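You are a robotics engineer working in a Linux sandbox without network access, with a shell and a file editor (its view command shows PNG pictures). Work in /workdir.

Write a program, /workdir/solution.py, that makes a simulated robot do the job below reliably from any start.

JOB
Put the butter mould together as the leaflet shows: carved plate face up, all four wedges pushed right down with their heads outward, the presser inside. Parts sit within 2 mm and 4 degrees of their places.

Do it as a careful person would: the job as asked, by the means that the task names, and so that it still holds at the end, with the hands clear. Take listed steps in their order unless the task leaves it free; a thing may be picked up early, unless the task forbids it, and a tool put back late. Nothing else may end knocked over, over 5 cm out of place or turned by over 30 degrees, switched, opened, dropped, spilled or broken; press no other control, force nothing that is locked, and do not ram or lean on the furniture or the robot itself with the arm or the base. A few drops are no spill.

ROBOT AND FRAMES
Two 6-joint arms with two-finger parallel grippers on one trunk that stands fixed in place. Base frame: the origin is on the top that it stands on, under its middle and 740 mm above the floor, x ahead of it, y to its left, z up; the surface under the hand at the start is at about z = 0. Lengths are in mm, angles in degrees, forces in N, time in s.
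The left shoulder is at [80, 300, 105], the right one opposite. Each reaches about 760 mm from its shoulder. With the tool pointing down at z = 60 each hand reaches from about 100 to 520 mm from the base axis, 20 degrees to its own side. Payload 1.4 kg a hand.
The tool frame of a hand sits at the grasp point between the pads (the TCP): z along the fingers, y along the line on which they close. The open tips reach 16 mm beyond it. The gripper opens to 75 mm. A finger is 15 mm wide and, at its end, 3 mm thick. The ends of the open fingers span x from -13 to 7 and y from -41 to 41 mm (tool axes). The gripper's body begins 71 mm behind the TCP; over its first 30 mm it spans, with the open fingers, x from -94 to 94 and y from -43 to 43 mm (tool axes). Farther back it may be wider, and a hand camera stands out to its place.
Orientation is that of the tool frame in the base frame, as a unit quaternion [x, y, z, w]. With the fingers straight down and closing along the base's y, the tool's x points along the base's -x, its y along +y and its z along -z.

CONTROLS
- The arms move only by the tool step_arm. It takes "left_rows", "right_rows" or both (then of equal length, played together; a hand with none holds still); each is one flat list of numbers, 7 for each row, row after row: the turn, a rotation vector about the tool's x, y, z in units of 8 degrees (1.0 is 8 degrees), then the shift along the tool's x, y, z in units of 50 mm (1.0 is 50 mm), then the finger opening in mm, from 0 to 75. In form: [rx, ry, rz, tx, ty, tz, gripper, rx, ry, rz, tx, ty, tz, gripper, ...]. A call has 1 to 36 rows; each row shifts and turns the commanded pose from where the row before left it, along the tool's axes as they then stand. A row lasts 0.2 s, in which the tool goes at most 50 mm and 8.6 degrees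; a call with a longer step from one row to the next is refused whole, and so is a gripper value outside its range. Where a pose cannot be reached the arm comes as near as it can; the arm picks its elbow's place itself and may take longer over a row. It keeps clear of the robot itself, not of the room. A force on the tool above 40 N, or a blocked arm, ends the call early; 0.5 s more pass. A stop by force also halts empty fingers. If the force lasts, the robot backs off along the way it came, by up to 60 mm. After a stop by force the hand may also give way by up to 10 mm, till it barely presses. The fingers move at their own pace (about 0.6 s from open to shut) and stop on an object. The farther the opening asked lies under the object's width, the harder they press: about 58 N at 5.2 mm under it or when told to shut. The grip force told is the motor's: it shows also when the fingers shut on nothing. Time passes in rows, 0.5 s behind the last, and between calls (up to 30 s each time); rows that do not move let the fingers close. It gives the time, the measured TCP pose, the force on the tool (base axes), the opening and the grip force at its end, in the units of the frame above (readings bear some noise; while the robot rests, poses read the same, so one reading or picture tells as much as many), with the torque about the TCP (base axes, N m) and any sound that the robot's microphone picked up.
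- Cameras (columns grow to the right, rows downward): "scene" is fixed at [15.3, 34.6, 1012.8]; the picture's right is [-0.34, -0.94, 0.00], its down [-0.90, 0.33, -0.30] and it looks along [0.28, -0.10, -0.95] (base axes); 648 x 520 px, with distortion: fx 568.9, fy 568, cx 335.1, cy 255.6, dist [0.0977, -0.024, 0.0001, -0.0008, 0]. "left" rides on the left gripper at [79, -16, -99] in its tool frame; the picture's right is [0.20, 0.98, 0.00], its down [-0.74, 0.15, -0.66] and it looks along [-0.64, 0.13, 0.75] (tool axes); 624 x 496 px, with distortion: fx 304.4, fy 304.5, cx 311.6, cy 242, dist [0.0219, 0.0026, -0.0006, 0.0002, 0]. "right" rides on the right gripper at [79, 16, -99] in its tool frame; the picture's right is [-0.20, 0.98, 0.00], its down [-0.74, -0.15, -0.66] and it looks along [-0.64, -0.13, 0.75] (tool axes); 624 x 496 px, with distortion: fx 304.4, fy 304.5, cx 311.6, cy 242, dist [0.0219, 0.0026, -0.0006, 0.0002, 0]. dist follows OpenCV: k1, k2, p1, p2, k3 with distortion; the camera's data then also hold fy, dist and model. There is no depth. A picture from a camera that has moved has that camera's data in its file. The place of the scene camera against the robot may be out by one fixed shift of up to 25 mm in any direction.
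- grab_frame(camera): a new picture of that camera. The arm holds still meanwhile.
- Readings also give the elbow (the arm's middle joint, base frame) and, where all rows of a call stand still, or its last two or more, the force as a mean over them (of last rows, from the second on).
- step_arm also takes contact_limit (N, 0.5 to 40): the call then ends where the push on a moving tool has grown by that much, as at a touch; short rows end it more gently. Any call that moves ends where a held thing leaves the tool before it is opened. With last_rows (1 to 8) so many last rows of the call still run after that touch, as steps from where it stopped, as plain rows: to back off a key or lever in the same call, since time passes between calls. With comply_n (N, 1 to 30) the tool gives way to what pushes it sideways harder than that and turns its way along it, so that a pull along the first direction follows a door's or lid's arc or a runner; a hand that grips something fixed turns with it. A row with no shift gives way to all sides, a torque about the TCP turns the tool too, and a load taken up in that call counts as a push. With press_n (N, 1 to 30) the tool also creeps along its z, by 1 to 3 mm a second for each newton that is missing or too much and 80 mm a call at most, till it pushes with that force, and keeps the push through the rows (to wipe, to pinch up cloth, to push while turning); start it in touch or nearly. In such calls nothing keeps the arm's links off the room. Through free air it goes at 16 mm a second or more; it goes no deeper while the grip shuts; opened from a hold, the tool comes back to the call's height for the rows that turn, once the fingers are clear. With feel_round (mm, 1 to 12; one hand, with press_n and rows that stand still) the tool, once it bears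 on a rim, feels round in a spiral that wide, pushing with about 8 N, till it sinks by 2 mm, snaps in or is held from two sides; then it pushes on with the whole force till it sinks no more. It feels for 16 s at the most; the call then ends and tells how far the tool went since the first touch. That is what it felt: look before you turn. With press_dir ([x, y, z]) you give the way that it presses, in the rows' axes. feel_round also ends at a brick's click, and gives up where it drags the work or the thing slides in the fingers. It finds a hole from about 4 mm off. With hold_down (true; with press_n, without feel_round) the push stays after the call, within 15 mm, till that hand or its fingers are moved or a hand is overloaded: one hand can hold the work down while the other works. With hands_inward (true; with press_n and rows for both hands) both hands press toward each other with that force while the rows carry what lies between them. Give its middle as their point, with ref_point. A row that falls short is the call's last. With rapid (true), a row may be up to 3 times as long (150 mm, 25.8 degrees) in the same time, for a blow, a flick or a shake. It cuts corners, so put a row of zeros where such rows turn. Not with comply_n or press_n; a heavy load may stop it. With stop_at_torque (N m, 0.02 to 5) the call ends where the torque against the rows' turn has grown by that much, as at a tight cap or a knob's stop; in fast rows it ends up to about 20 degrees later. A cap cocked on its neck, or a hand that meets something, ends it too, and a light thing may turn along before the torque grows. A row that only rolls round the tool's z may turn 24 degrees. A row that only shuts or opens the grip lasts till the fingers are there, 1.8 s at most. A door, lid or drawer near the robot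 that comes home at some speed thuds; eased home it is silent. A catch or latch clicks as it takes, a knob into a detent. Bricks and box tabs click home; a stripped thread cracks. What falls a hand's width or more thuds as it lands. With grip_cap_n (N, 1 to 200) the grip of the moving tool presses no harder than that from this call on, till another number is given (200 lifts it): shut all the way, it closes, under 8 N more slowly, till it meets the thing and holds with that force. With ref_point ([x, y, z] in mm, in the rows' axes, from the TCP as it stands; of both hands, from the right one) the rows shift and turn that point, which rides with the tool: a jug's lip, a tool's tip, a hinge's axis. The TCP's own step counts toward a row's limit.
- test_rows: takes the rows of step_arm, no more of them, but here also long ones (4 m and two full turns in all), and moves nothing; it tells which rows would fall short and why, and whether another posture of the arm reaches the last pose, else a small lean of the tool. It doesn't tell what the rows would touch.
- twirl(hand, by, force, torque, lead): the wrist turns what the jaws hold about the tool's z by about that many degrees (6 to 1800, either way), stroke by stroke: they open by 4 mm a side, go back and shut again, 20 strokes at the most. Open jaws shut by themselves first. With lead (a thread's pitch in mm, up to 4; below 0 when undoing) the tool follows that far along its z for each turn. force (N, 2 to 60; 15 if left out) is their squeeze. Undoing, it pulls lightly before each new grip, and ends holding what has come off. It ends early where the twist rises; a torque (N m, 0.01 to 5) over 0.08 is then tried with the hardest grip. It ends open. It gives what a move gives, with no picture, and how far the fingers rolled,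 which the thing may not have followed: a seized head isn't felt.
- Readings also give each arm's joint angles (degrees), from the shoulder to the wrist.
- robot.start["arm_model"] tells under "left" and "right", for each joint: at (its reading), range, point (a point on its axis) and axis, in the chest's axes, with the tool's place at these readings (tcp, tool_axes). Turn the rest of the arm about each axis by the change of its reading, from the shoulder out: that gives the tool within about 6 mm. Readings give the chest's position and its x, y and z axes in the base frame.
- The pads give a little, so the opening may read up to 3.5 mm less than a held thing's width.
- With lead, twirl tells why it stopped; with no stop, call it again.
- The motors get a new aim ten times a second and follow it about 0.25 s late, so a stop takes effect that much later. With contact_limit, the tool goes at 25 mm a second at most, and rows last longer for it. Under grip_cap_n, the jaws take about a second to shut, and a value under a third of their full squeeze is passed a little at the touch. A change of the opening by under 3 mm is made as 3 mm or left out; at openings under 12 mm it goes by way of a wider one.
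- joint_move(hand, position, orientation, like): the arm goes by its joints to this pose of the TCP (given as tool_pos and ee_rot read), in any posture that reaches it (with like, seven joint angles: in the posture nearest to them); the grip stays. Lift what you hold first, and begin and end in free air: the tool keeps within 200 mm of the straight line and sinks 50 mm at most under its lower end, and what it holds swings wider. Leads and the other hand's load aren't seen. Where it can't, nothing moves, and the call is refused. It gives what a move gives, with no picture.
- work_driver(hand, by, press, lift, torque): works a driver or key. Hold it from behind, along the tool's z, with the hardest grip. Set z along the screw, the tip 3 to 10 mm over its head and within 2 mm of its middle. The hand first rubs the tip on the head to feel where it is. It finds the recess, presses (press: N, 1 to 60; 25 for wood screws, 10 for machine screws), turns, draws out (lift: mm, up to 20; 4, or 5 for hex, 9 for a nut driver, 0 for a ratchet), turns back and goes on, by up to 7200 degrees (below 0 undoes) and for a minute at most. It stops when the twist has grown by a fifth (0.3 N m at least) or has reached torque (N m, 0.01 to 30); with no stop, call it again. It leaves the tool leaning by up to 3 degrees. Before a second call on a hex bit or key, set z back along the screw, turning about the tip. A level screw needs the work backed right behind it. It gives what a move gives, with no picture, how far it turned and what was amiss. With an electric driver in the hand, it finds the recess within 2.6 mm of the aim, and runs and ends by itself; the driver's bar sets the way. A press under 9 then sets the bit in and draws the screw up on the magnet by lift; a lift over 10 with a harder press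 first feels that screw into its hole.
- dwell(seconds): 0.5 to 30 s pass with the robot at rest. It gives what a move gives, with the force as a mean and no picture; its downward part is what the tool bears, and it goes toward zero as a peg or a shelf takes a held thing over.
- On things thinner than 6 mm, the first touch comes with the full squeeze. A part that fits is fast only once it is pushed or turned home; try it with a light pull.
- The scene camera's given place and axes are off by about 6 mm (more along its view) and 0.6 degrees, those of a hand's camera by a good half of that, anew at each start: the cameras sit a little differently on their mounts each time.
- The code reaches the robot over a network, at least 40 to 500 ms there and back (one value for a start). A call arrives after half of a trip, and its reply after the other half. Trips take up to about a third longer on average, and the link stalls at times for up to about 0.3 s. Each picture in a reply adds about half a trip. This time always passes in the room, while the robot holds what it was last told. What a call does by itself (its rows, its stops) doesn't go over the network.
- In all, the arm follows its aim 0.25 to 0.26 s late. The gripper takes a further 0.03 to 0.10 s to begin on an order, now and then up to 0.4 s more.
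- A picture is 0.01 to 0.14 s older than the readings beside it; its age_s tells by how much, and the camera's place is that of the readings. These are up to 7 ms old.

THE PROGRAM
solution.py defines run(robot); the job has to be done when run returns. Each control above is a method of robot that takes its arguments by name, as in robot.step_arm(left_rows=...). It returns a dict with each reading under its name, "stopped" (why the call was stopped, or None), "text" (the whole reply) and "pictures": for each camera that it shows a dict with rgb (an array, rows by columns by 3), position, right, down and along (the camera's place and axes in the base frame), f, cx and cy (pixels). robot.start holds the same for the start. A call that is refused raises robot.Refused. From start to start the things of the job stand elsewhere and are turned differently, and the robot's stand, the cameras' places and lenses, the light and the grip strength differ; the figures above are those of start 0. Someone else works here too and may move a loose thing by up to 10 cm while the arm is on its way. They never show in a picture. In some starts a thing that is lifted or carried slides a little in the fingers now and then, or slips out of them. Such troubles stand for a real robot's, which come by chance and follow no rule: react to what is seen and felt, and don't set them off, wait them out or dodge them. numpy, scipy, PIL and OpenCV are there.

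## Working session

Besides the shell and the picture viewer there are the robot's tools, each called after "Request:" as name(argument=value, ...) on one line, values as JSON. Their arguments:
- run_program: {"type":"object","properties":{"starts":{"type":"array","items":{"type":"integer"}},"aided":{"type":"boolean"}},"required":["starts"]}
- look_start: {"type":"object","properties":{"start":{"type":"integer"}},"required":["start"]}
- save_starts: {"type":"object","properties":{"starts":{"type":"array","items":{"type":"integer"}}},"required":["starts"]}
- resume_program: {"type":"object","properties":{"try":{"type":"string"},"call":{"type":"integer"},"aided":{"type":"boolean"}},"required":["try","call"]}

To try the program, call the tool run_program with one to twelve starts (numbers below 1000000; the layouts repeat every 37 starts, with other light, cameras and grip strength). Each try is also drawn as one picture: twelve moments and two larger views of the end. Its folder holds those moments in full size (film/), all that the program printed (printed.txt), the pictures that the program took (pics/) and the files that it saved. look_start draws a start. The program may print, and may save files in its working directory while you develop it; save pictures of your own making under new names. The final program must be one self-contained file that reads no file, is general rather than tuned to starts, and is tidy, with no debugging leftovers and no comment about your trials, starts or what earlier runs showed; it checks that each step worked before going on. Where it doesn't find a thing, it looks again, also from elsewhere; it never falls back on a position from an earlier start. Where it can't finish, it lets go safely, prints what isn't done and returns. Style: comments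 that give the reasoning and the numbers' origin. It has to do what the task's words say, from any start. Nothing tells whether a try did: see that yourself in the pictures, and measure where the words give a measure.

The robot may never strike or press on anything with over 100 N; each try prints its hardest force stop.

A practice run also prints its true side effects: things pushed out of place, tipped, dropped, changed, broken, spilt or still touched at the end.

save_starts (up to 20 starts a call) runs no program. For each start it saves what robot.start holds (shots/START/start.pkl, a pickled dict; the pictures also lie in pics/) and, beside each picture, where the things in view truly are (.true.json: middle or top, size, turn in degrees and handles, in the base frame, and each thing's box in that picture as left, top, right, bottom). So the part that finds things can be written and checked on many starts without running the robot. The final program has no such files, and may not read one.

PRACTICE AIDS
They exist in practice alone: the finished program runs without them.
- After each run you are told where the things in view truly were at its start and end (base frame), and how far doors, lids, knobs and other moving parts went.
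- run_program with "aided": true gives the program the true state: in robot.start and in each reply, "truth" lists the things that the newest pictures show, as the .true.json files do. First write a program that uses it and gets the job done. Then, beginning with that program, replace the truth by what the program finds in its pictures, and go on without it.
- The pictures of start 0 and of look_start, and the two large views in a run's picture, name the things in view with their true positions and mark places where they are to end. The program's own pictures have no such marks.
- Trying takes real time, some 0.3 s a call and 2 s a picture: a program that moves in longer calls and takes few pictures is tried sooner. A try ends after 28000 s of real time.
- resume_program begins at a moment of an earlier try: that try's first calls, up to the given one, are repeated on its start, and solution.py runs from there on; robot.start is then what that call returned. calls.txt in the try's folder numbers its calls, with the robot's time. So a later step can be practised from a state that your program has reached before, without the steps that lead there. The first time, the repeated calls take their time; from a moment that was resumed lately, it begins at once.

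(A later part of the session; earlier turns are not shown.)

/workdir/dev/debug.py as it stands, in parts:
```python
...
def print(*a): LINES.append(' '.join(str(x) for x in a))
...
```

```bash
cd /workdir; cat dev/drop.py; cat dev/fin.py; cat dev/state.py; cat /tmp/a.py; cat dev/pickplan.py
```

```text
# ===== drop experiment: the fingers open by 5 mm in the middle of a carry, then the job goes on =====
_play = Hand.play
DROP = dict(done=False, seen=0)
def play(self, aims):
    truth = self.robot.start['truth']
    if 'kind' not in DROP:
        rng = np.random.default_rng(int(abs(sum(t['centre'][0]*7+t['centre'][1] for t in truth)) + self.robot.start['left_tool_pos'][0]*10))
        DROP.update(kind=rng.choice(KINDS), row=int(rng.choice([1,2,3,3,4,4,5,6,8])))
        DROP['nth'] = rng.integers(STOCK[DROP['kind']]) + 1
    names = [sys._getframe(k).f_code.co_name for k in range(1, 6)]
    if not DROP['done'] and self.load and self.load.kind == DROP['kind'] and 'cross' in names and 'park' not in names and len(aims) > 12:
        if DROP.get('last') is not self.load: DROP['seen'] += 1; DROP['last'] = self.load
        if DROP['seen'] == DROP['nth']:
            DROP['done'] = True; row = DROP['row']; rows = []
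            for k, aim in enumerate(aims[:row+3]):
                step = vector_of(inv(forward(self.side, self.aim)) @ forward(self.side, aim))
                rows += [*step[3:] / 8, *step[:3] / 50, 0 if k < row else min(self.load_gap + 7, 75)]; self.aim = aim
            self.note(self.robot.step_arm(**{self.side + "_rows": [float(x) for x in rows]}))
            print('DROP', now(), self.load.kind, row, (self.pose(q=aims[row]) @ self.values[self.load])[:3,3])
            self.note(self.robot.step_arm(**{self.side + "_rows": [0.]*7}))
            self.opening = 0.0
            part, self.load = self.load, None; part.forget()
            part.last_place += (self.pose(q=aims[row]) - self.pose())[:2, 3]
            raise Setback(f"the {part.kind} has slipped out of the fingers")
    _play(self, aims)
Hand.play = play
KINDS = ['side', 'end', 'wedge']
import sys,pickle,glob,numpy as np
np.set_printoptions(suppress=True,precision=1,linewidth=200)
for d in sorted(glob.glob('/workdir/runs/'+sys.argv[1])):
    L=pickle.load(open(d+'/log.pkl','rb')); T=L[-1]['truth']
    if not T: continue
    B=[t for t in T if 'board' in t['name']][0]; a=np.radians(B['yaw']); R=np.array([[np.cos(a),-np.sin(a),0],[np.sin(a),np.cos(a),0],[0,0,1]])
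    print(d[-12:],' '.join('%s%s'%(t['name'].split()[-1][:3],((np.array(t['centre'])-[*B['centre'][:2],0])@R).round(1).tolist()) for t in T if t['name'].split()[-1] in('plate','side','end','wedge','presser')))
import sys; sys.path.insert(0,'/workdir/dev')
from sim import *
def bench_at(run,n):
    """A bench with the things as the log of a run has them at look n."""
    S=int(run.split('start')[1]); log=pickle.load(open(f'/workdir/runs/{run}/log.pkl','rb')); L=log[n]
    b=bench_for(S%37); steps=mould_seats(b.board)
    for h in b.hands:
        prev=[l for l in log[:n+1] if l['side']==h.side]
        if prev: b.values[h.offsets]=prev[-1]['offsets']; b.values[h.mount]=prev[-1]['mount']
        h.q=parked(h)
    hand=b.hands[L['side']=='right']; hand.q=L['q']; hand.gap=L['gap']; b.values[hand.slack]=np.eye(4)
    b.values[hand.slack]=inv(hand.pose())@L['camera']@inv(L['mount'])
    for t in b.things: t.parent=None; b.values.pop(t,None)
    todo=sorted(L['things'],key=lambda t:t[0] not in HOLDERS)
    for k,T,held in todo:
        t=[t for t in b.all(k) if not t.known][0]
        if held: b.put(t,hand,inv(hand.pose())@T,0); hand.load=t
        elif k in HOLDERS: b.put(t,None,T,0)
        else:
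            b.lay(t,T)
            for seats in steps:
                for s in seats:
                    if s.kind==k and any(Plan(0,None,t,None,s,p).done() for p in s.poses): t.seat=s
    return b,hand,steps
import sys; sys.path.insert(0,'/workdir/dev')
from state import *
from pickplan import chain
log=pickle.load(open('/workdir/runs/022_start7/log.pkl','rb'))
n=[i for i,L in enumerate(log) if L['call']>214][0] if log[-1]['call']>214 else len(log)-1
b,hand,steps=bench_at('022_start7',n)
for p in b.all('end'): pr(p.known and (p.parent and p.parent.kind, vector_of(p.pose()), p.fallen))
pr(chain(b,b.all('end')[0],steps[2])); pr(chain(b,b.all('end')[0],steps[2]))
import sys; sys.path.insert(0,'/workdir/dev')
from hunt_lib import *
def chain(b,part,seats):
    parts=b.all(part.kind); out=[]
    for k in range(5):
        t0=time.time()
        try: p=next_plan(b,[q for q in parts if q.seat not in seats],[s for s in seats if all(q.seat is not s for q in parts)])
        except Setback as e: out.append('FAIL %s %.0fs'%(e,time.time()-t0)); break
        lean=lambda T: np.degrees(np.arccos(-T[2,2])); dt=' %.0fs'%(time.time()-t0)
        if isinstance(p,Handover): out.append('HO>%s w%d c%.0f leans %d/%d'%(p.hand.side[0],p.grip.width,p.cost,lean(p.pose@p.part.grip.pose),lean(p.pose@p.grip.pose))+dt)
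        elif not p.seat: out.append('PICK %s w%d lean%d c%.0f'%(p.hand.side[0],p.grip.width,lean(p.part.pose()@p.grip.pose),p.cost)+dt)
        else:
            out.append('%s %s w%d lean%d c%.0f'%('SEAT' if p.seat.holder else 'TABLE '+p.part.kind,p.hand.side[0],p.grip.width,lean(p.pose@p.grip.pose),p.cost)+dt)
            b.put(p.part,p.seat.holder,p.pose,0); p.part.seat=p.seat
            if p.seat.holder: break
            continue
        b.put(p.part,p.hand,inv(p.grip.pose),0); p.part.grip=p.grip
    return ' | '.join(out)
def staged(b,kind):
    steps=mould_seats(b.board)
    for seats in steps:
        if seats[0].kind==kind: return seats
        for p,s in zip(b.all(seats[0].kind),seats): b.put(p,b.board,s.poses[0],0); p.seat=s
if __name__=='__main__':
  if sys.argv[1]=='drops':
    for S,n in eval(sys.argv[2]):
        D,b,r=load_drop(S,n); shots=[]; part=b.things[D['index']]; part.last_place=D['site']
        for t in b.things:
            if t.parent: t.home=(t.parent,b.values[t])
        for side,gap,pic,truth in D['pics']:
            h=b.hands[side=='right']; h.gap=gap; r.next=pic; v=h.picture(); b.look(h,view=v,patient=True); shots.append(Shot(v,h.camera(),h.gripper()))
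        b.sort_out(shots,D['site']); seats=staged(b,part.kind)
        for q in b.all(part.kind):
            if q.parent is b.board:
                q.seat=min(seats,key=lambda s:norm((s.poses[0]-b.values[q])[:3,3]))
        pr(S,n,part.kind,[l for l in LINES if 'LAID' in l],'\n    ',chain(b,part,seats),flush=True); LINES.clear()
  else:
    rng=np.random.default_rng(int(sys.argv[2]))
    for k in range(int(sys.argv[3])):
        S=rng.choice([s for s in range(37) if s!=1]); kind=sys.argv[1] if sys.argv[1]!='any' else rng.choice(['side','end','wedge','wedge']); b=bench_for(S); seats=staged(b,kind); part=b.all(kind)[rng.integers(2)]; p0=part.pose()[:2,3]
        while True:
            T=shift(*(p0+rng.normal(0,60,2)))@rz(rng.uniform(0,360))@RESTS[kind][rng.integers(1,len(RESTS[kind]))]; P=apply(T,part.solid.points)
            if b.clearance(P,[part])>2 and P[:,0].max()<540: break
        b.put(part,None,T,0); pr(S,kind,apply(T,part.solid.middle)[:2].round(),chain(b,part,seats),flush=True)
```

Request:
run_program(starts=[8,9,10,11,12,13,14,15,25,26], aided=true)

```text
start 8: the program ran to its end; ended at 794 s after 443 calls; force stops 0; side effects: none; picture: runs/023_start8/film.png
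truly, at the start (base frame, mm): mould board middle [415.0, 50.0, 12.0], turned -114.0 degrees; carved plate middle [215.0, -141.0, 6.0], turned -65.0 degrees; mould side middle [369.0, 402.0, 43.0], turned -121.0 degrees; arched mould end middle [458.0, 349.0, 46.0], turned -31.0 degrees; wedge middle [413.0, -172.0, 43.0], turned -71.0 degrees; wedge middle [425.0, -208.0, 43.0], turned -71.0 degrees; mould side middle [413.0, 376.0, 43.0], turned -121.0 degrees; arched mould end middle [503.0, 323.0, 46.0], turned -31.0 degrees; wedge middle [437.0, -244.0, 43.0], turned -71.0 degrees; wedge middle [449.0, -280.0, 43.0], turned -71.0 degrees; butter presser middle [325.0, -423.0, 42.0], turned -121.0 degrees; wedge block middle [430.0, -223.0, 15.0], turned -71.0 degrees; drying rack middle [436.0, 363.0, 10.0], turned -31.0 degrees; butter mould leaflet middle [668.0, -14.0, 133.0], turned -88.0 degrees
truly, at the end (base frame, mm): mould board middle [415.0, 50.0, 12.0], turned -114.0 degrees; mould side middle [449.0, 35.0, 46.0], turned -114.0 degrees; arched mould end middle [447.0, 121.0, 54.0], turned -114.0 degrees; wedge middle [410.0, -52.0, 57.0], turned -114.0 degrees; wedge middle [343.0, -22.0, 57.0], turned -114.0 degrees; mould side middle [382.0, 65.0, 46.0], turned 66.0 degrees; arched mould end middle [384.0, -21.0, 54.0], turned -114.0 degrees; wedge middle [488.0, 122.0, 57.0], turned 66.0 degrees; wedge middle [421.0, 152.0, 57.0], turned 66.0 degrees; butter presser middle [414.0, 51.0, 69.0], turned -114.0 degrees; drying rack middle [436.0, 363.0, 10.0], turned -31.0 degrees; wedge block middle [433.0, -221.0, 15.0], turned -72.0 degrees
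INSPECTED c442 t789 [ 0.12  1.15 27.14] / END c443 t794 real 981

start 9: the program ran to its end; ended at 634 s after 357 calls; force stops 0; side effects: none; picture: runs/023_start9/film.png
truly, at the start (base frame, mm): mould board middle [294.0, 143.0, 12.0], turned 26.0 degrees; carved plate middle [193.0, -85.0, 6.0], turned 152.0 degrees; mould side middle [236.0, 419.0, 43.0], turned -90.0 degrees; arched mould end middle [340.0, 419.0, 46.0], turned 0.0 degrees; wedge middle [417.0, -45.0, 43.0], turned -68.0 degrees; wedge middle [431.0, -80.0, 43.0], turned -68.0 degrees; mould side middle [288.0, 419.0, 43.0], turned -90.0 degrees; arched mould end middle [392.0, 419.0, 46.0], turned 0.0 degrees; wedge middle [445.0, -115.0, 43.0], turned -68.0 degrees; wedge middle [459.0, -150.0, 43.0], turned -68.0 degrees; butter presser middle [307.0, -282.0, 42.0], turned 155.0 degrees; drying rack middle [314.0, 419.0, 10.0], turned 0.0 degrees; wedge block middle [437.0, -94.0, 15.0], turned -68.0 degrees
truly, at the end (base frame, mm): mould board middle [294.0, 143.0, 12.0], turned 26.0 degrees; mould side middle [309.0, 110.0, 46.0], turned -154.0 degrees; arched mould end middle [224.0, 108.0, 54.0], turned -154.0 degrees; wedge middle [362.0, 218.0, 57.0], turned 26.0 degrees; wedge middle [192.0, 134.0, 57.0], turned -154.0 degrees; mould side middle [277.0, 176.0, 46.0], turned -154.0 degrees; arched mould end middle [363.0, 177.0, 54.0], turned -154.0 degrees; wedge middle [224.0, 67.0, 57.0], turned -154.0 degrees; wedge middle [395.0, 152.0, 57.0], turned 26.0 degrees; butter presser middle [294.0, 142.0, 69.0], turned -153.0 degrees; drying rack middle [313.0, 419.0, 10.0], turned 0.0 degrees
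rub side 4 z 4.3 / rub side 4 z 4.0 / INSPECTED c356 t629 [ 0.23 -0.36 27.27] / END c357 t634 real 825

start 10: the program ran to its end; ended at 627 s after 365 calls; force stops 0; side effects: none; picture: runs/023_start10/film.png
truly, at the start (base frame, mm): mould board middle [343.0, 200.0, 12.0], turned -115.0 degrees; carved plate middle [292.0, -90.0, 6.0], turned -175.0 degrees; mould side middle [194.0, 469.0, 43.0], turned -84.0 degrees; arched mould end middle [297.0, 480.0, 46.0], turned 6.0 degrees; wedge middle [439.0, -86.0, 43.0], turned -80.0 degrees; wedge middle [445.0, -123.0, 43.0], turned -80.0 degrees; mould side middle [245.0, 474.0, 43.0], turned -84.0 degrees; arched mould end middle [349.0, 486.0, 46.0], turned 6.0 degrees; wedge middle [452.0, -160.0, 43.0], turned -80.0 degrees; wedge middle [459.0, -198.0, 43.0], turned -80.0 degrees; butter presser middle [512.0, -321.0, 42.0], turned -148.0 degrees; drying rack middle [271.0, 477.0, 10.0], turned 6.0 degrees; wedge block middle [448.0, -138.0, 15.0], turned -80.0 degrees
truly, at the end (base frame, mm): mould board middle [343.0, 200.0, 12.0], turned -115.0 degrees; mould side middle [376.0, 184.0, 46.0], turned -115.0 degrees; arched mould end middle [311.0, 128.0, 54.0], turned -115.0 degrees; wedge middle [350.0, 300.0, 57.0], turned 64.0 degrees; wedge middle [416.0, 270.0, 57.0], turned 65.0 degrees; mould side middle [310.0, 214.0, 46.0], turned 65.0 degrees; arched mould end middle [375.0, 270.0, 54.0], turned -115.0 degrees; wedge middle [270.0, 128.0, 57.0], turned -115.0 degrees; wedge middle [337.0, 97.0, 57.0], turned -115.0 degrees; butter presser middle [343.0, 199.0, 69.0], turned -114.0 degrees; drying rack middle [271.0, 477.0, 10.0], turned 6.0 degrees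; wedge block middle [445.0, -138.0, 15.0], turned -80.0 degrees
FORGET c18 t51 plate [288.03 -90.31   0.  ] / SETBACK c18 t51 the plate is not where it was / INSPECTED c364 t622 [ 0.24 -0.5  27.13] / END c365 t627 real 801

start 11: the program ran to its end; ended at 935 s after 470 calls; force stops 0; side effects: none; picture: runs/023_start11/film.png
truly, at the start (base frame, mm): mould board middle [282.0, 167.0, 12.0], turned -4.0 degrees; carved plate middle [225.0, -64.0, 6.0], turned -124.0 degrees; mould side middle [221.0, 381.0, 43.0], turned -80.0 degrees; arched mould end middle [323.0, 400.0, 46.0], turned 10.0 degrees; wedge middle [419.0, -101.0, 43.0], turned -88.0 degrees; wedge middle [420.0, -138.0, 43.0], turned -88.0 degrees; mould side middle [272.0, 391.0, 43.0], turned -80.0 degrees; arched mould end middle [374.0, 409.0, 46.0], turned 10.0 degrees; wedge middle [422.0, -176.0, 43.0], turned -88.0 degrees; wedge middle [424.0, -214.0, 43.0], turned -88.0 degrees; butter presser middle [252.0, -345.0, 42.0], turned -177.0 degrees; drying rack middle [297.0, 395.0, 10.0], turned 10.0 degrees; wedge block middle [421.0, -154.0, 15.0], turned -88.0 degrees; butter mould leaflet middle [584.0, 26.0, 133.0], turned -91.0 degrees
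truly, at the end (base frame, mm): mould board middle [282.0, 169.0, 12.0], turned -5.0 degrees; mould side middle [285.0, 206.0, 46.0], turned 175.0 degrees; arched mould end middle [360.0, 163.0, 54.0], turned 175.0 degrees; wedge middle [184.0, 141.0, 57.0], turned 175.0 degrees; wedge middle [380.0, 197.0, 57.0], turned -5.0 degrees; mould side middle [279.0, 133.0, 46.0], turned 175.0 degrees; arched mould end middle [205.0, 176.0, 54.0], turned -5.0 degrees; wedge middle [191.0, 215.0, 57.0], turned 175.0 degrees; wedge middle [374.0, 125.0, 57.0], turned -5.0 degrees; butter presser middle [283.0, 170.0, 69.0], turned 175.0 degrees; drying rack middle [297.0, 395.0, 10.0], turned 10.0 degrees; wedge block middle [422.0, -151.0, 15.0], turned -87.0 degrees
13 z 37.8 / SETBACK c214 t434 the wedge does not go in / rub wedge 4 z 37.4 / rub wedge 7 z 33.0 / SETBACK c236 t474 the wedge has gone down beside its seat / rub wedge 4 z 37.2 / rub wedge 7 z 37.2 / rub wedge 10 z 25.6 / rub wedge 4 z 37.0 / rub wedge 7 z 37.1 / INSPECTED c469 t930 [-1.09 -0.48 27.07] / END c470 t934 real 1185

start 12: the program ran to its end; ended at 924 s after 495 calls; force stops 0; side effects: none; picture: runs/023_start12/film.png
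truly, at the start (base frame, mm): mould board middle [369.0, 207.0, 12.0], turned 158.0 degrees; carved plate middle [335.0, -5.0, 6.0], turned -100.0 degrees; mould side middle [220.0, 579.0, 43.0], turned -120.0 degrees; arched mould end middle [310.0, 528.0, 46.0], turned -30.0 degrees; wedge middle [492.0, 30.0, 43.0], turned -88.0 degrees; wedge middle [494.0, -8.0, 43.0], turned -88.0 degrees; mould side middle [265.0, 553.0, 43.0], turned -120.0 degrees; arched mould end middle [355.0, 502.0, 46.0], turned -30.0 degrees; wedge middle [496.0, -46.0, 43.0], turned -88.0 degrees; wedge middle [497.0, -84.0, 43.0], turned -88.0 degrees; butter presser middle [326.0, -168.0, 42.0], turned -3.0 degrees; butter mould leaflet middle [678.0, 257.0, 133.0], turned -91.0 degrees; drying rack middle [287.0, 540.0, 10.0], turned -30.0 degrees; wedge block middle [495.0, -23.0, 15.0], turned -88.0 degrees
truly, at the end (base frame, mm): mould board middle [369.0, 207.0, 12.0], turned 158.0 degrees; mould side middle [355.0, 173.0, 46.0], turned 158.0 degrees; arched mould end middle [297.0, 236.0, 54.0], turned -22.0 degrees; wedge middle [295.0, 276.0, 57.0], turned 158.0 degrees; wedge middle [443.0, 137.0, 57.0], turned -23.0 degrees; mould side middle [383.0, 241.0, 46.0], turned 158.0 degrees; arched mould end middle [440.0, 178.0, 54.0], turned 158.0 degrees; wedge middle [471.0, 205.0, 57.0], turned -22.0 degrees; wedge middle [267.0, 209.0, 57.0], turned 158.0 degrees; butter presser middle [368.0, 208.0, 69.0], turned -22.0 degrees; drying rack middle [287.0, 540.0, 10.0], turned -30.0 degrees
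ne [424.  21.   4.] tilt 90 / PICK c248 t483 wedge right width 10.4 [  4.95  15.45  21.87  / HANDOVER c258 t509 wedge to left width 7 [  10.      0.      / FORGET c457 t839 block [303.76  19.6  166.41] / SETBACK c457 t839 the block has slipped out of the fingers / INSPECTED c494 t920 [-0.58  0.81 26.93] / END c495 t924 real 1092

start 13: the program ran to its end; ended at 1136 s after 516 calls; force stops 0; side effects: none; picture: runs/023_start13/film.png
truly, at the start (base frame, mm): mould board middle [296.0, 118.0, 12.0], turned -11.0 degrees; carved plate middle [352.0, -127.0, 6.0], turned -73.0 degrees; mould side middle [157.0, 458.0, 43.0], turned -108.0 degrees; arched mould end middle [256.0, 427.0, 46.0], turned -18.0 degrees; wedge middle [499.0, -45.0, 43.0], turned -66.0 degrees; wedge middle [515.0, -80.0, 43.0], turned -66.0 degrees; mould side middle [206.0, 442.0, 43.0], turned -108.0 degrees; arched mould end middle [306.0, 411.0, 46.0], turned -18.0 degrees; wedge middle [531.0, -115.0, 43.0], turned -66.0 degrees; wedge middle [547.0, -149.0, 43.0], turned -66.0 degrees; butter presser middle [352.0, -357.0, 42.0], turned -175.0 degrees; drying rack middle [231.0, 435.0, 10.0], turned -18.0 degrees; wedge block middle [522.0, -94.0, 15.0], turned -66.0 degrees
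truly, at the end (base frame, mm): mould board middle [296.0, 117.0, 12.0], turned -11.0 degrees; carved plate middle [297.0, 118.0, 22.0], turned -11.0 degrees; mould side middle [303.0, 153.0, 46.0], turned 169.0 degrees; arched mould end middle [372.0, 103.0, 54.0], turned 169.0 degrees; wedge middle [196.0, 99.0, 57.0], turned 169.0 degrees; wedge middle [382.0, 63.0, 57.0], turned -11.0 degrees; mould side middle [289.0, 81.0, 46.0], turned 169.0 degrees; arched mould end middle [220.0, 132.0, 54.0], turned 169.0 degrees; wedge middle [396.0, 136.0, 57.0], turned -11.0 degrees; wedge middle [209.0, 171.0, 57.0], turned 169.0 degrees; butter presser middle [297.0, 117.0, 69.0], turned 169.0 degrees; drying rack middle [231.0, 435.0, 10.0], turned -18.0 degrees
rub side 4 z 4.9 / rub side 7 z 5.1 / rub side 4 z 3.8 / rub side 7 z 4.0 / SETBACK c206 t508 the end does not find the tenons / SETBACK c227 t546 the end does not find the tenons / INSPECTED c515 t1127 [ 0.6  -0.22 27.07] / END c516 t1135 real 1305

start 14: the program ran to its end; ended at 783 s after 448 calls; force stops 0; side effects: none; picture: runs/023_start14/film.png
truly, at the start (base frame, mm): mould board middle [362.0, -19.0, 12.0], turned -22.0 degrees; carved plate middle [219.0, -227.0, 6.0], turned 25.0 degrees; mould side middle [241.0, 326.0, 43.0], turned -118.0 degrees; arched mould end middle [333.0, 277.0, 46.0], turned -28.0 degrees; wedge middle [507.0, -280.0, 43.0], turned -79.0 degrees; wedge middle [514.0, -317.0, 43.0], turned -79.0 degrees; mould side middle [287.0, 301.0, 43.0], turned -118.0 degrees; arched mould end middle [379.0, 252.0, 46.0], turned -28.0 degrees; wedge middle [522.0, -354.0, 43.0], turned -79.0 degrees; wedge middle [529.0, -392.0, 43.0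], turned -79.0 degrees; butter presser middle [352.0, -441.0, 42.0], turned -154.0 degrees; drying rack middle [310.0, 289.0, 10.0], turned -28.0 degrees; wedge block middle [517.0, -332.0, 15.0], turned -79.0 degrees; butter mould leaflet middle [663.0, 30.0, 133.0], turned -88.0 degrees
truly, at the end (base frame, mm): mould board middle [361.0, -19.0, 12.0], turned -23.0 degrees; mould side middle [347.0, -53.0, 46.0], turned 157.0 degrees; arched mould end middle [289.0, 11.0, 54.0], turned 157.0 degrees; wedge middle [287.0, 51.0, 57.0], turned 157.0 degrees; wedge middle [259.0, -17.0, 57.0], turned 157.0 degrees; mould side middle [375.0, 15.0, 46.0], turned 157.0 degrees; arched mould end middle [433.0, -49.0, 54.0], turned -23.0 degrees; wedge middle [435.0, -89.0, 57.0], turned -23.0 degrees; wedge middle [463.0, -21.0, 57.0], turned -23.0 degrees; butter presser middle [362.0, -20.0, 69.0], turned -23.0 degrees; drying rack middle [312.0, 288.0, 10.0], turned -28.0 degrees; wedge block middle [520.0, -334.0, 15.0], turned -79.0 degrees
rub side 4 z 4.0 / rub wedge 4 z 37.9 / rub wedge 7 z 37.9 / rub wedge 4 z 38.1 / rub wedge 7 z 37.3 / rub wedge 4 z 39.4 / FORGET c372 t631 presser [ 373.69 -387.52  121.54] / SETBACK c372 t631 the presser has slipped out of the fingers / INSPECTED c447 t778 [-1.23  0.2  27.16] / END c448 t783 real 1046

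start 15: the program ran to its end; ended at 658 s after 377 calls; force stops 0; side effects: none; picture: runs/023_start15/film.png
truly, at the start (base frame, mm): mould board middle [337.0, -77.0, 12.0], turned -96.0 degrees; carved plate middle [299.0, -353.0, 6.0], turned 159.0 degrees; mould side middle [328.0, 262.0, 43.0], turned -108.0 degrees; arched mould end middle [427.0, 229.0, 46.0], turned -18.0 degrees; wedge middle [476.0, -318.0, 43.0], turned -87.0 degrees; wedge middle [478.0, -356.0, 43.0], turned -87.0 degrees; mould side middle [378.0, 246.0, 43.0], turned -108.0 degrees; arched mould end middle [477.0, 213.0, 46.0], turned -18.0 degrees; wedge middle [480.0, -394.0, 43.0], turned -87.0 degrees; wedge middle [482.0, -432.0, 43.0], turned -87.0 degrees; butter presser middle [289.0, -562.0, 42.0], turned 107.0 degrees; drying rack middle [402.0, 237.0, 10.0], turned -18.0 degrees; wedge block middle [479.0, -371.0, 15.0], turned -87.0 degrees; butter mould leaflet middle [651.0, -53.0, 133.0], turned -82.0 degrees
truly, at the end (base frame, mm): mould board middle [337.0, -77.0, 12.0], turned -96.0 degrees; mould side middle [300.0, -73.0, 46.0], turned 84.0 degrees; arched mould end middle [328.0, -154.0, 54.0], turned -96.0 degrees; wedge middle [363.0, -175.0, 57.0], turned -96.0 degrees; wedge middle [291.0, -167.0, 57.0], turned -96.0 degrees; mould side middle [373.0, -80.0, 46.0], turned 84.0 degrees; arched mould end middle [345.0, 0.0, 54.0], turned -96.0 degrees; wedge middle [310.0, 22.0, 57.0], turned 84.0 degrees; wedge middle [383.0, 14.0, 57.0], turned 84.0 degrees; butter presser middle [337.0, -77.0, 69.0], turned -96.0 degrees; drying rack middle [402.0, 237.0, 10.0], turned -18.0 degrees; wedge block middle [479.0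, -372.0, 15.0], turned -87.0 degrees
FORGET c33 t82 rack [398.43 234.94   0.  ] / rub side 4 z 4.5 / INSPECTED c376 t653 [ 0.26 -0.15 27.04] / END c377 t658 real 874

start 25: the program ran to its end; ended at 735 s after 376 calls; force stops 0; side effects: none; picture: runs/023_start25/film.png
truly, at the start (base frame, mm): mould board middle [360.0, -29.0, 12.0], turned -163.0 degrees; carved plate middle [305.0, -288.0, 6.0], turned -117.0 degrees; mould side middle [233.0, 290.0, 43.0], turned -57.0 degrees; arched mould end middle [321.0, 346.0, 46.0], turned 33.0 degrees; wedge middle [453.0, -239.0, 43.0], turned -58.0 degrees; wedge middle [474.0, -271.0, 43.0], turned -58.0 degrees; mould side middle [277.0, 318.0, 43.0], turned -57.0 degrees; arched mould end middle [365.0, 374.0, 46.0], turned 33.0 degrees; wedge middle [494.0, -303.0, 43.0], turned -58.0 degrees; wedge middle [514.0, -335.0, 43.0], turned -58.0 degrees; butter presser middle [371.0, -477.0, 42.0], turned 55.0 degrees; drying rack middle [299.0, 332.0, 10.0], turned 33.0 degrees; butter mould leaflet middle [655.0, 61.0, 133.0], turned -90.0 degrees; wedge block middle [482.0, -284.0, 15.0], turned -58.0 degrees
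truly, at the end (base frame, mm): mould board middle [360.0, -29.0, 12.0], turned -163.0 degrees; mould side middle [349.0, 6.0, 46.0], turned 17.0 degrees; arched mould end middle [285.0, -52.0, 54.0], turned 17.0 degrees; wedge middle [258.0, -22.0, 57.0], turned -163.0 degrees; wedge middle [279.0, -93.0, 57.0], turned -163.0 degrees; mould side middle [370.0, -65.0, 46.0], turned 17.0 degrees; arched mould end middle [433.0, -7.0, 54.0], turned 17.0 degrees; wedge middle [461.0, -36.0, 57.0], turned 17.0 degrees; wedge middle [439.0, 33.0, 57.0], turned 18.0 degrees; butter presser middle [359.0, -30.0, 69.0], turned -162.0 degrees; drying rack middle [299.0, 332.0, 10.0], turned 33.0 degrees; wedge block middle [480.0, -285.0, 15.0], turned -57.0 degrees
INSPECTED c375 t730 [-0.27 -0.78 27.05] / END c376 t735 real 918

start 26: the program ran to its end; ended at 642 s after 369 calls; force stops 0; side effects: none; picture: runs/023_start26/film.png
truly, at the start (base frame, mm): mould board middle [304.0, -23.0, 12.0], turned 15.0 degrees; carved plate middle [332.0, -222.0, 6.0], turned -79.0 degrees; mould side middle [243.0, 275.0, 43.0], turned -112.0 degrees; arched mould end middle [340.0, 237.0, 46.0], turned -22.0 degrees; wedge middle [434.0, -172.0, 43.0], turned -98.0 degrees; wedge middle [428.0, -210.0, 43.0], turned -98.0 degrees; mould side middle [291.0, 256.0, 43.0], turned -112.0 degrees; arched mould end middle [388.0, 218.0, 46.0], turned -22.0 degrees; wedge middle [423.0, -247.0, 43.0], turned -98.0 degrees; wedge middle [417.0, -285.0, 43.0], turned -98.0 degrees; butter presser middle [312.0, -415.0, 42.0], turned -109.0 degrees; wedge block middle [426.0, -225.0, 15.0], turned -98.0 degrees; drying rack middle [316.0, 246.0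, 10.0], turned -22.0 degrees; butter mould leaflet middle [603.0, -87.0, 133.0], turned -99.0 degrees
truly, at the end (base frame, mm): mould board middle [304.0, -23.0, 12.0], turned 15.0 degrees; mould side middle [295.0, 12.0, 46.0], turned -165.0 degrees; arched mould end middle [229.0, -43.0, 54.0], turned -165.0 degrees; wedge middle [221.0, -83.0, 57.0], turned -165.0 degrees; wedge middle [203.0, -12.0, 57.0], turned -166.0 degrees; mould side middle [313.0, -59.0, 46.0], turned -165.0 degrees; arched mould end middle [379.0, -4.0, 54.0], turned -165.0 degrees; wedge middle [405.0, -34.0, 57.0], turned 15.0 degrees; wedge middle [387.0, 36.0, 57.0], turned 15.0 degrees; butter presser middle [305.0, -24.0, 69.0], turned 15.0 degrees; drying rack middle [315.0, 246.0, 10.0], turned -22.0 degrees; wedge block middle [425.0, -225.0, 15.0], turned -97.0 degrees
INSPECTED c368 t637 [ 0.57 -0.93 27.08] / END c369 t642 real 865
```

```bash
cd /workdir; python3 dev/fin.py "023_*"; for s in 11 12 13 14; do echo == $s; grep -E "SETBACK|FORGET|rub|PLAN|PICK|HANDOVER|LAID|STOPPED|SOUND" runs/023_start$s/debug.txt | cut -c1-170; done
```

```text
/023_start10 pla[0.9, 0.4, 22.0] sid[0.6, 36.7, 46.0] end[78.8, 1.4, 54.0] wed[-93.6, -35.9, 57.0] wed[-94.3, 36.6, 57.0] sid[1.3, -35.8, 46.0] end[-77.0, -0.6, 54.0] wed[96.1, -35.7, 57.0] wed[95.9, 38.1, 57.0] pre[0.9, 0.4, 69.0]
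/023_start11 pla[0.0, 0.0, 22.0] sid[-0.2, 37.1, 46.0] end[78.2, 0.8, 54.0] wed[-95.2, -36.4, 57.0] wed[95.2, 36.4, 57.0] sid[0.1, -36.1, 46.0] end[-77.3, 0.3, 54.0] wed[-94.7, 37.9, 57.0] wed[95.5, -35.8, 57.0] pre[0.9, 1.1, 69.0]
/023_start12 sid[0.2, 36.8, 46.0] end[77.6, 0.1, 54.0] wed[94.5, -36.3, 57.0] wed[-94.8, 37.2, 57.0] sid[-0.2, -36.8, 46.0] end[-76.7, 0.3, 54.0] wed[-95.3, -36.4, 57.0] wed[95.3, 36.4, 57.0] pre[1.3, -0.6, 69.0]
/023_start13 pla[0.8, 1.2, 22.0] sid[0.0, 36.7, 46.0] end[77.3, 0.8, 54.0] wed[-94.7, -36.8, 57.0] wed[94.7, -36.6, 57.0] sid[-0.0, -36.7, 46.0] end[-77.5, 0.2, 54.0] wed[94.5, 37.7, 57.0] wed[-95.7, 36.4, 57.0] pre[1.0, 0.2, 69.0]
/023_start14 pla[0.0, 0.0, 22.0] sid[0.4, -36.8, 46.0] end[-78.0, -0.5, 54.0] wed[-95.5, 35.5, 57.0] wed[-94.7, -38.0, 57.0] sid[-0.4, 36.8, 46.0] end[78.0, 0.5, 54.0] wed[95.5, -35.5, 57.0] wed[94.7, 38.0, 57.0] pre[1.3, -0.5, 69.0]
/023_start15 pla[0.0, 0.0, 22.0] sid[-0.1, -37.2, 46.0] end[77.5, -0.9, 54.0] wed[94.7, 36.1, 57.0] wed[94.3, -36.3, 57.0] sid[-0.8, 36.1, 46.0] end[-77.4, -0.1, 54.0] wed[-95.6, -37.2, 57.0] wed[-95.3, 36.2, 57.0] pre[0.0, 0.0, 69.0]
/023_start25 pla[1.0, -0.3, 22.0] sid[0.3, -36.7, 46.0] end[78.4, 0.1, 54.0] wed[95.5, -36.5, 57.0] wed[96.2, 37.5, 57.0] sid[1.0, 37.4, 46.0] end[-76.2, 0.3, 54.0] wed[-94.5, 36.2, 57.0] wed[-93.7, -36.2, 57.0] pre[1.2, 0.7, 69.0]
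/023_start26 pla[0.0, 0.0, 22.0] sid[0.4, 36.1, 46.0] end[-77.6, 0.1, 54.0] wed[-95.7, -36.5, 57.0] wed[-94.7, 36.8, 57.0] sid[-0.6, -37.1, 46.0] end[77.4, -1.1, 54.0] wed[94.7, -36.8, 57.0] wed[95.4, 35.5, 57.0] pre[0.7, -1.2, 69.0]
s/023_start8 pla[0.0, 0.0, 22.0] sid[-0.1, 37.2, 46.0] end[-77.9, 0.4, 54.0] wed[95.2, 36.9, 57.0] wed[95.1, -36.5, 57.0] sid[-0.3, -36.2, 46.0] end[77.5, 0.6, 54.0] wed[-95.5, 37.4, 57.0] wed[-95.6, -36.0, 57.0] pre[-0.5, -1.3, 69.0]
s/023_start9 pla[0.0, 0.0, 22.0] sid[-1.0, -36.2, 46.0] end[-78.3, -0.8, 54.0] wed[94.0, 37.6, 57.0] wed[-95.6, 36.6, 57.0] sid[-0.8, 37.1, 46.0] end[76.9, 0.3, 54.0] wed[-96.2, -37.6, 57.0] wed[94.7, -36.2, 57.0] pre[-0.4, -0.9, 69.0]
== 11
PLAN c15 t48 plate left lean 5  width 56 from [216.77 -60.67   0.  ] to board [ 0.  0. 16.] cost 0.8
PLAN c42 t103 side left lean 5  width 15 from [261.17 392.96   7.88] to board [ 0.  36.5 11. ] cost 1.0
PLAN c68 t151 side left lean 5  width 15 from [209.05 383.44   8.04] to board [  0.  -36.5  11. ] cost 1.1
PLAN c92 t194 end left lean 0  width 14 from [361.88 412.26   8.09] to board [77.  0. 16.] cost 1.2
PLAN c122 t252 end left lean 5  width 14 from [310.68 401.28   8.34] to board [-77.   0.  16.] cost 1.2
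PLAN c152 t311 wedge left lean 40  width 7 from [ 410.31 -125.03    5.89] to board [-85.  -36.5  20.4] cost 6.1
PLAN c182 t364 wedge left lean 45  width 20 from [409.64 -87.9    5.78] to board [85.  36.5 20.4] cost 7.5
rub wedge 4 z 38.0
rub wedge 7 z 37.5
rub wedge 10 z 37.5
rub wedge 13 z 37.8
SETBACK c214 t434 the wedge does not go in
PLAN c218 t439 wedge left lean 53  width 20 from [176.19 135.47 119.19] to board [85.  36.5 20.4] cost 0.4
rub wedge 4 z 37.4
rub wedge 7 z 33.0
SETBACK c236 t474 the wedge has gone down beside its seat
PLAN c240 t480 wedge left lean 54  width 20 from [177.45 140.16 119.88] to board [85.  36.5 20.4] cost 0.5
rub wedge 4 z 37.2
rub wedge 7 z 37.2
rub wedge 10 z 25.6
PLAN c270 t537 wedge right lean 30  width 7 from [ 414.27 -200.13    5.83] to board [-85.   36.5  20.4] cost 7.4
rub wedge 4 z 37.0
rub wedge 7 z 37.1
PLAN c306 t607 block right lean 0  width 44 from [ 410.42 -151.38    0.  ] to table [270. -40.   0.] cost 0.8
PLAN c327 t651 wedge left lean 10  width 7 from [262.6  -29.94   5.81] to board [ 85.  -36.5  20.4] cost 1.7
PLAN push 10 c352 t698
PLAN push 10 c364 t718
PLAN push 10 c376 t740
PLAN push 10 c388 t760
PLAN c400 t779 presser right lean 35  width 28 from [ 241.59 -344.12    0.  ] to board [ 0.  0. 27.] cost 5.4
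PLAN c439 t854 block right lean 0  width 44 from [270.98 -38.75   0.  ] to table [ 410.5  -151.29    0.  ] cost 0.9
== 12
PLAN c25 t78 plate left lean 10  width 56 from [344.02  -7.58   0.  ] to board [ 0.  0. 16.] cost 1.1
PLAN c55 t130 side left lean 10  width 15 from [242.89 577.27   8.  ] to board [  0.  -36.5  11. ] cost 1.2
PLAN c80 t172 side left lean 10  width 15 from [287.19 549.56   7.98] to board [ 0.  36.5 11. ] cost 1.2
PLAN c107 t216 end left lean 10  width 14 from [331.56 523.22   8.31] to board [-77.   0.  16.] cost 1.5
PLAN c137 t264 end left lean 5 tipped width 14 from [376.38 495.88   8.11] to table [190. 200.   0.] cost 6.0
PLAN c158 t302 end right lean 50  width 14 from [191.07 200.78   0.  ] to board [77.  0. 16.] cost 8.3
PLAN c193 t362 wedge left lean 45  width 7 from [505.04  -7.18   5.88] to board [ 85.  -36.5  20.4] cost 7.9
PLAN c222 t415 wedge right lean 60  width 20 from [507.77 -83.96   5.78] to board [85.  36.5 20.4] cost 12.1
   STOPPED 234 stopped in row 15 (right hand): the held thing left the tool; the commanded pose is now the measured one
   SOUND 234 heard thud
FORGET c234 t438 wedge [350.2   82.27 147.17]
SETBACK c234 t438 the wedge has slipped out of the fingers
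LAID c248 t483 wedge None [424.  21.   4.] tilt 90
PICK c248 t483 wedge right width 10.4 [  4.95  15.45  21.87  56.14  60.66 -77.85] lean 15 from [386.13  20.22   3.5 ] cost 5.8
HANDOVER c258 t509 wedge to left width 7 [  10.      0.     70.   -179.32    0.     15.69] at [381.1   18.24 262.52 -66.62  50.53 137.32] cost 1.8
PLAN c272 t541 wedge left lean 9  width 7 from [380.06  17.27 260.08] to board [-85.  -36.5  20.4] cost 0.8
PLAN c288 t566 wedge right lean 60  width 20 from [506.33 -45.1    5.86] to board [85.  36.5 20.4] cost 12.3
PLAN c315 t612 block right lean 30  width 44 from [505.03 -32.51   0.  ] to table [310.  40.   0.] cost 4.1
PLAN c336 t652 wedge left lean 15  width 7 from [373.7   23.08   6.02] to board [-85.   36.5  20.4] cost 1.8
PLAN push 10 c361 t693
PLAN push 10 c373 t709
PLAN push 10 c385 t725
PLAN push 10 c397 t740
PLAN c409 t756 presser left lean 35  width 28 from [ 333.35 -174.66    0.  ] to board [ 0.  0. 27.] cost 4.6
PLAN c444 t813 block right lean 20  width 44 from [311.28  39.32   0.  ] to table [504.54 -32.59   0.  ] cost 4.0
   STOPPED 457 stopped in row 6 (right hand): the held thing left the tool; the commanded pose is now the measured one
FORGET c457 t839 block [303.76  19.6  166.41]
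SETBACK c457 t839 the block has slipped out of the fingers
PLAN c463 t853 block right lean 15  width 44 from [306.88  34.88   0.  ] to table [504.54 -32.59   0.  ] cost 4.8
== 13
PLAN c61 t216 plate right lean 5  width 56 from [ 359.27 -121.2     0.  ] to board [ 0.  0. 16.] cost 1.6
PLAN c90 t272 side left lean 5  width 15 from [199.48 446.98   8.1 ] to board [  0.  -36.5  11. ] cost 1.1
rub side 4 z 4.9
rub side 7 z 5.1
PLAN c120 t337 side left lean 5  width 15 from [147.15 461.68   8.01] to board [ 0.  36.5 11. ] cost 1.5
rub side 4 z 3.8
rub side 7 z 4.0
PLAN c149 t396 end left lean 5  width 14 from [295.99 418.85   8.09] to board [-77.   0.  16.] cost 1.1
PLAN c178 t452 end left lean 10  width 14 from [246.09 433.43   8.25] to board [77.  0. 16.] cost 1.5
SETBACK c206 t508 the end does not find the tenons
PLAN c210 t516 end left lean 13  width 14 from [425.69  97.89 111.45] to board [77.  0. 16.] cost 0.8
SETBACK c227 t546 the end does not find the tenons
PLAN c241 t589 end left lean 9  width 14 from [196.94 420.08 190.75] to board [77.  0. 16.] cost 0.8
PLAN c262 t631 wedge left lean 45  width 7 from [516.85 -55.5    5.99] to board [ 85.  -36.5  20.4] cost 6.6
PLAN c288 t679 wedge right lean 45  width 20 from [533.9  -89.32   5.89] to board [85.  36.5 20.4] cost 7.7
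PLAN c319 t737 wedge left lean 40  width 20 from [501.32 -21.22   6.04] to board [-85.  -36.5  20.4] cost 9.5
PLAN c350 t801 block left lean 35  width 44 from [526.15 -77.26   0.  ] to table [230. -40.   0.] cost 5.7
PLAN c373 t851 wedge left lean 0  width 7 from [277.83 -26.73   5.94] to board [-85.   36.5  20.4] cost 2.5
PLAN push 10 c398 t902
PLAN push 10 c410 t920
PLAN push 10 c422 t939
PLAN push 10 c434 t956
PLAN c446 t974 presser right lean 30  width 28 from [ 367.59 -347.43    0.  ] to board [ 0.  0. 27.] cost 4.2
PLAN c483 t1045 block left lean 35  width 44 from [229.18 -39.34   0.  ] to table [525.97 -77.16   0.  ] cost 5.8
== 14
PLAN c15 t44 plate right lean 0  width 56 from [ 224.18 -226.94    0.  ] to board [ 0.  0. 16.] cost 1.1
PLAN c41 t86 side left lean 10  width 15 from [288.89 306.88   7.99] to board [  0.  -36.5  11. ] cost 1.3
PLAN c72 t135 side left lean 15  width 15 from [233.03 333.08   7.82] to board [ 0.  36.5 11. ] cost 1.7
rub side 4 z 4.0
PLAN c102 t184 end left lean 5  width 14 from [325.25 286.07   8.37] to board [77.  0. 16.] cost 1.1
PLAN c131 t232 end right lean 50  width 14 from [371.21 262.54   8.3 ] to board [-77.   0.  16.] cost 8.4
PLAN c170 t297 wedge right lean 25  width 7 from [ 536.9  -367.07    5.89] to board [-85.  -36.5  20.4] cost 4.7
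rub wedge 4 z 37.9
rub wedge 7 z 37.9
PLAN c201 t347 wedge right lean 30  width 7 from [ 528.17 -330.44    6.  ] to board [-85.   36.5  20.4] cost 4.5
rub wedge 4 z 38.1
rub wedge 7 z 37.3
PLAN c233 t403 block right lean 10  width 44 from [ 524.58 -318.72    0.  ] to table [190.  80.   0.] cost 1.7
PLAN c255 t444 wedge left lean 10  width 7 from [175.44  17.84   5.91] to board [ 85.  -36.5  20.4] cost 1.3
PLAN c282 t492 wedge left lean 10  width 7 from [183.64  53.02   5.9 ] to board [85.  36.5 20.4] cost 1.5
rub wedge 4 z 39.4
PLAN push 10 c310 t536
PLAN push 10 c322 t551
PLAN push 10 c334 t566
PLAN push 10 c347 t589
PLAN c360 t611 presser right lean 20  width 28 from [ 362.66 -430.05    0.  ] to board [ 0.  0. 27.] cost 2.3
   STOPPED 372 stopped in row 7 (right hand): the held thing left the tool; the commanded pose is now the measured one
FORGET c372 t631 presser [ 373.69 -387.52  121.54]
SETBACK c372 t631 the presser has slipped out of the fingers
PLAN c378 t640 presser right lean 20  width 28 from [ 357.85 -420.12    0.  ] to board [ 0.  0. 27.] cost 2.4
PLAN c414 t699 block right lean 10  width 44 from [190.59  78.51   0.  ] to table [ 524.32 -319.03    0.  ] cost 1.7
```

```bash
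cd /workdir; cat dev/sim.py | head -80; python3 - <<'E'
import pickle
L=pickle.load(open('dev/layouts.pkl','rb'))
print(type(L))
x=L[1]
for t in x: print(t if not isinstance(t,dict) else (t['name'],t['centre'],t['yaw']))
E
ls shots | head -50; cat dev/src/20_kinematics.py
```

```text
"""Loads src (+debug helpers) and sets up a bench from a saved layout, no robot."""
import sys,pickle,glob,numpy as np
g={}
src=''.join(open(f).read()+'\n' for f in sorted(glob.glob('/workdir/dev/src/*.py')))
if 'def run(' not in src: src+='def run(robot): pass\n'
open('/tmp/simsrc.py','w').write(src+open('/workdir/dev/debug.py').read())
exec(compile(open('/tmp/simsrc.py').read(),'/tmp/simsrc.py','exec'),globals())
LAY=pickle.load(open('/workdir/dev/layouts.pkl','rb'))
class Still:
    def __init__(s,S): s.start=pickle.load(open(f'/workdir/shots/{S}/start.pkl','rb'))
def bench_for(S):
    b=Bench(Still(S)); truth_survey(b,LAY[S%37]); return b
import builtins, os
pr=builtins.print
def load_run(d):
    """[(log entry, View)] of a run, one for each picture."""
    log=pickle.load(open(d+'/log.pkl','rb')); files=[f for f in sorted(glob.glob(d+'/pics/*.png')) if not os.path.basename(f).startswith('000') and 'scene' not in f]
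    out=[];calls=[]
    for L in log:
        key=(L['side'],tuple(L['pic']['position']))
        if not calls or calls[-1]!=(key,L['call']): calls.append((key,L['call']))
        L['file']=files[len(calls)-1] if len(calls)<=len(files) else None
    return log
def view_of(L): return View(dict(L['pic'],rgb=cv2.imread(L['file'])[:,:,::-1]))
<class 'dict'>
('mould board', [455.0, 48.0, 12.0], 84.0)
('carved plate', [212.0, -32.0, 6.0], -171.0)
('mould side', [755.0, 141.0, 43.0], -176.0)
('arched mould end', [763.0, 37.0, 46.0], -86.0)
('wedge', [284.0, -160.0, 43.0], -156.0)
('wedge', [250.0, -175.0, 43.0], -156.0)
('mould side', [759.0, 89.0, 43.0], -176.0)
('arched mould end', [767.0, -15.0, 46.0], -86.0)
('wedge', [215.0, -190.0, 43.0], -156.0)
('wedge', [180.0, -206.0, 43.0], -156.0)
('butter presser', [212.0, 174.0, 42.0], -120.0)
('butter mould leaflet', [575.0, -252.0, 133.0], -167.0)
('wedge block', [235.0, -181.0, 15.0], -156.0)
0
1
10
11
12
13
14
15
16
17
18
19
2
20
21
22
23
24
25
26
27
28
29
3
30
31
32
33
34
35
36
37
38
39
4
5
6
7
8
9

# ---------------------------------------------------------------------------
# The arms' kinematics (lengths as robot.start["arm_model"] gives them)
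# ---------------------------------------------------------------------------

DOWN = np.diag([-1.0, 1.0, -1.0, 1.0])  # the tool with its fingers straight down
UPPER_ARM, FOREARM, WRIST = 264.0, (245.0, 0.0, 60.0), 74.0
WRIST_TO_TCP = (-44.0, 0.0, -166.25)
# Base turn, shoulder, elbow, wrist pitch, wrist swing, roll.
LOWEST = np.array([-148.0, -88.0, 2.0, -88.0, -88.0, -118.0])
HIGHEST = np.array([148.0, 118.0, 175.0, 88.0, 88.0, 118.0])
SIGN = {"left": 1, "right": -1}


def foot_of(side):
    return np.array([60.0, 300.0 * SIGN[side], 105.0])


def links(side, q):
    """The frames of shoulder, elbow, wrist pitch, wrist and tool."""
    shoulder = shift(*foot_of(side)) @ rz(q[0]) @ shift(20) @ ry(q[1])
    elbow = shoulder @ shift(0, 0, UPPER_ARM) @ ry(q[2] - 90)
    pitch = elbow @ shift(*FOREARM) @ ry(q[3] - 90)
    wrist = pitch @ shift(0, 0, -WRIST) @ rx(q[4]) @ rz(q[5])
    return shoulder, elbow, pitch, wrist, wrist @ shift(*WRIST_TO_TCP) @ DOWN


def forward(side, q):
    return links(side, q)[-1]


def inverse(side, tools, offsets=0.0):
    """Joint readings for one or many tool poses, and how far (degrees) they stay from any limit.

    offsets are what the true angles have beyond their readings.
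    """
    axes = tools[..., :3, :3] @ DOWN[:3, :3]
    x, y, z = np.moveaxis(tools[..., :3, 3] - axes @ WRIST_TO_TCP - foot_of(side), -1, 0)
    base = np.arctan2(y, x)
    c, s = np.cos(base)[..., None], np.sin(base)[..., None]
    ahead, across = c * axes[..., 0, :] + s * axes[..., 1, :], c * axes[..., 1, :] - s * axes[..., 0, :]
    pitch = np.arctan2(ahead[..., 2], axes[..., 2, 2])
    swing, roll = np.arcsin(np.clip(-across[..., 2], -1, 1)), np.arctan2(across[..., 0], across[..., 1])
    out, up = np.hypot(x, y) - 20 + WRIST * np.sin(pitch), z + WRIST * np.cos(pitch)
    span, forearm = np.hypot(out, up), np.hypot(FOREARM[0], FOREARM[2])
    bend = np.arccos(np.clip((span ** 2 - UPPER_ARM ** 2 - forearm ** 2) / (2 * UPPER_ARM * forearm), -1, 1))
    shoulder = np.arctan2(out, up) - np.arctan2(forearm * np.sin(bend), UPPER_ARM + forearm * np.cos(bend))
    elbow = bend + np.arctan2(FOREARM[2], FOREARM[0])
    q = np.degrees(np.stack([base, shoulder, elbow, pitch + np.pi - shoulder - elbow, swing, roll], -1))
    q = q - offsets
    # Toward the stretched arm, 3 mm of reach count as a degree.
    room = np.minimum(np.minimum(q - LOWEST, HIGHEST - q).min(-1), (UPPER_ARM + forearm - 2 - span) / 3)
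    return q, room
```

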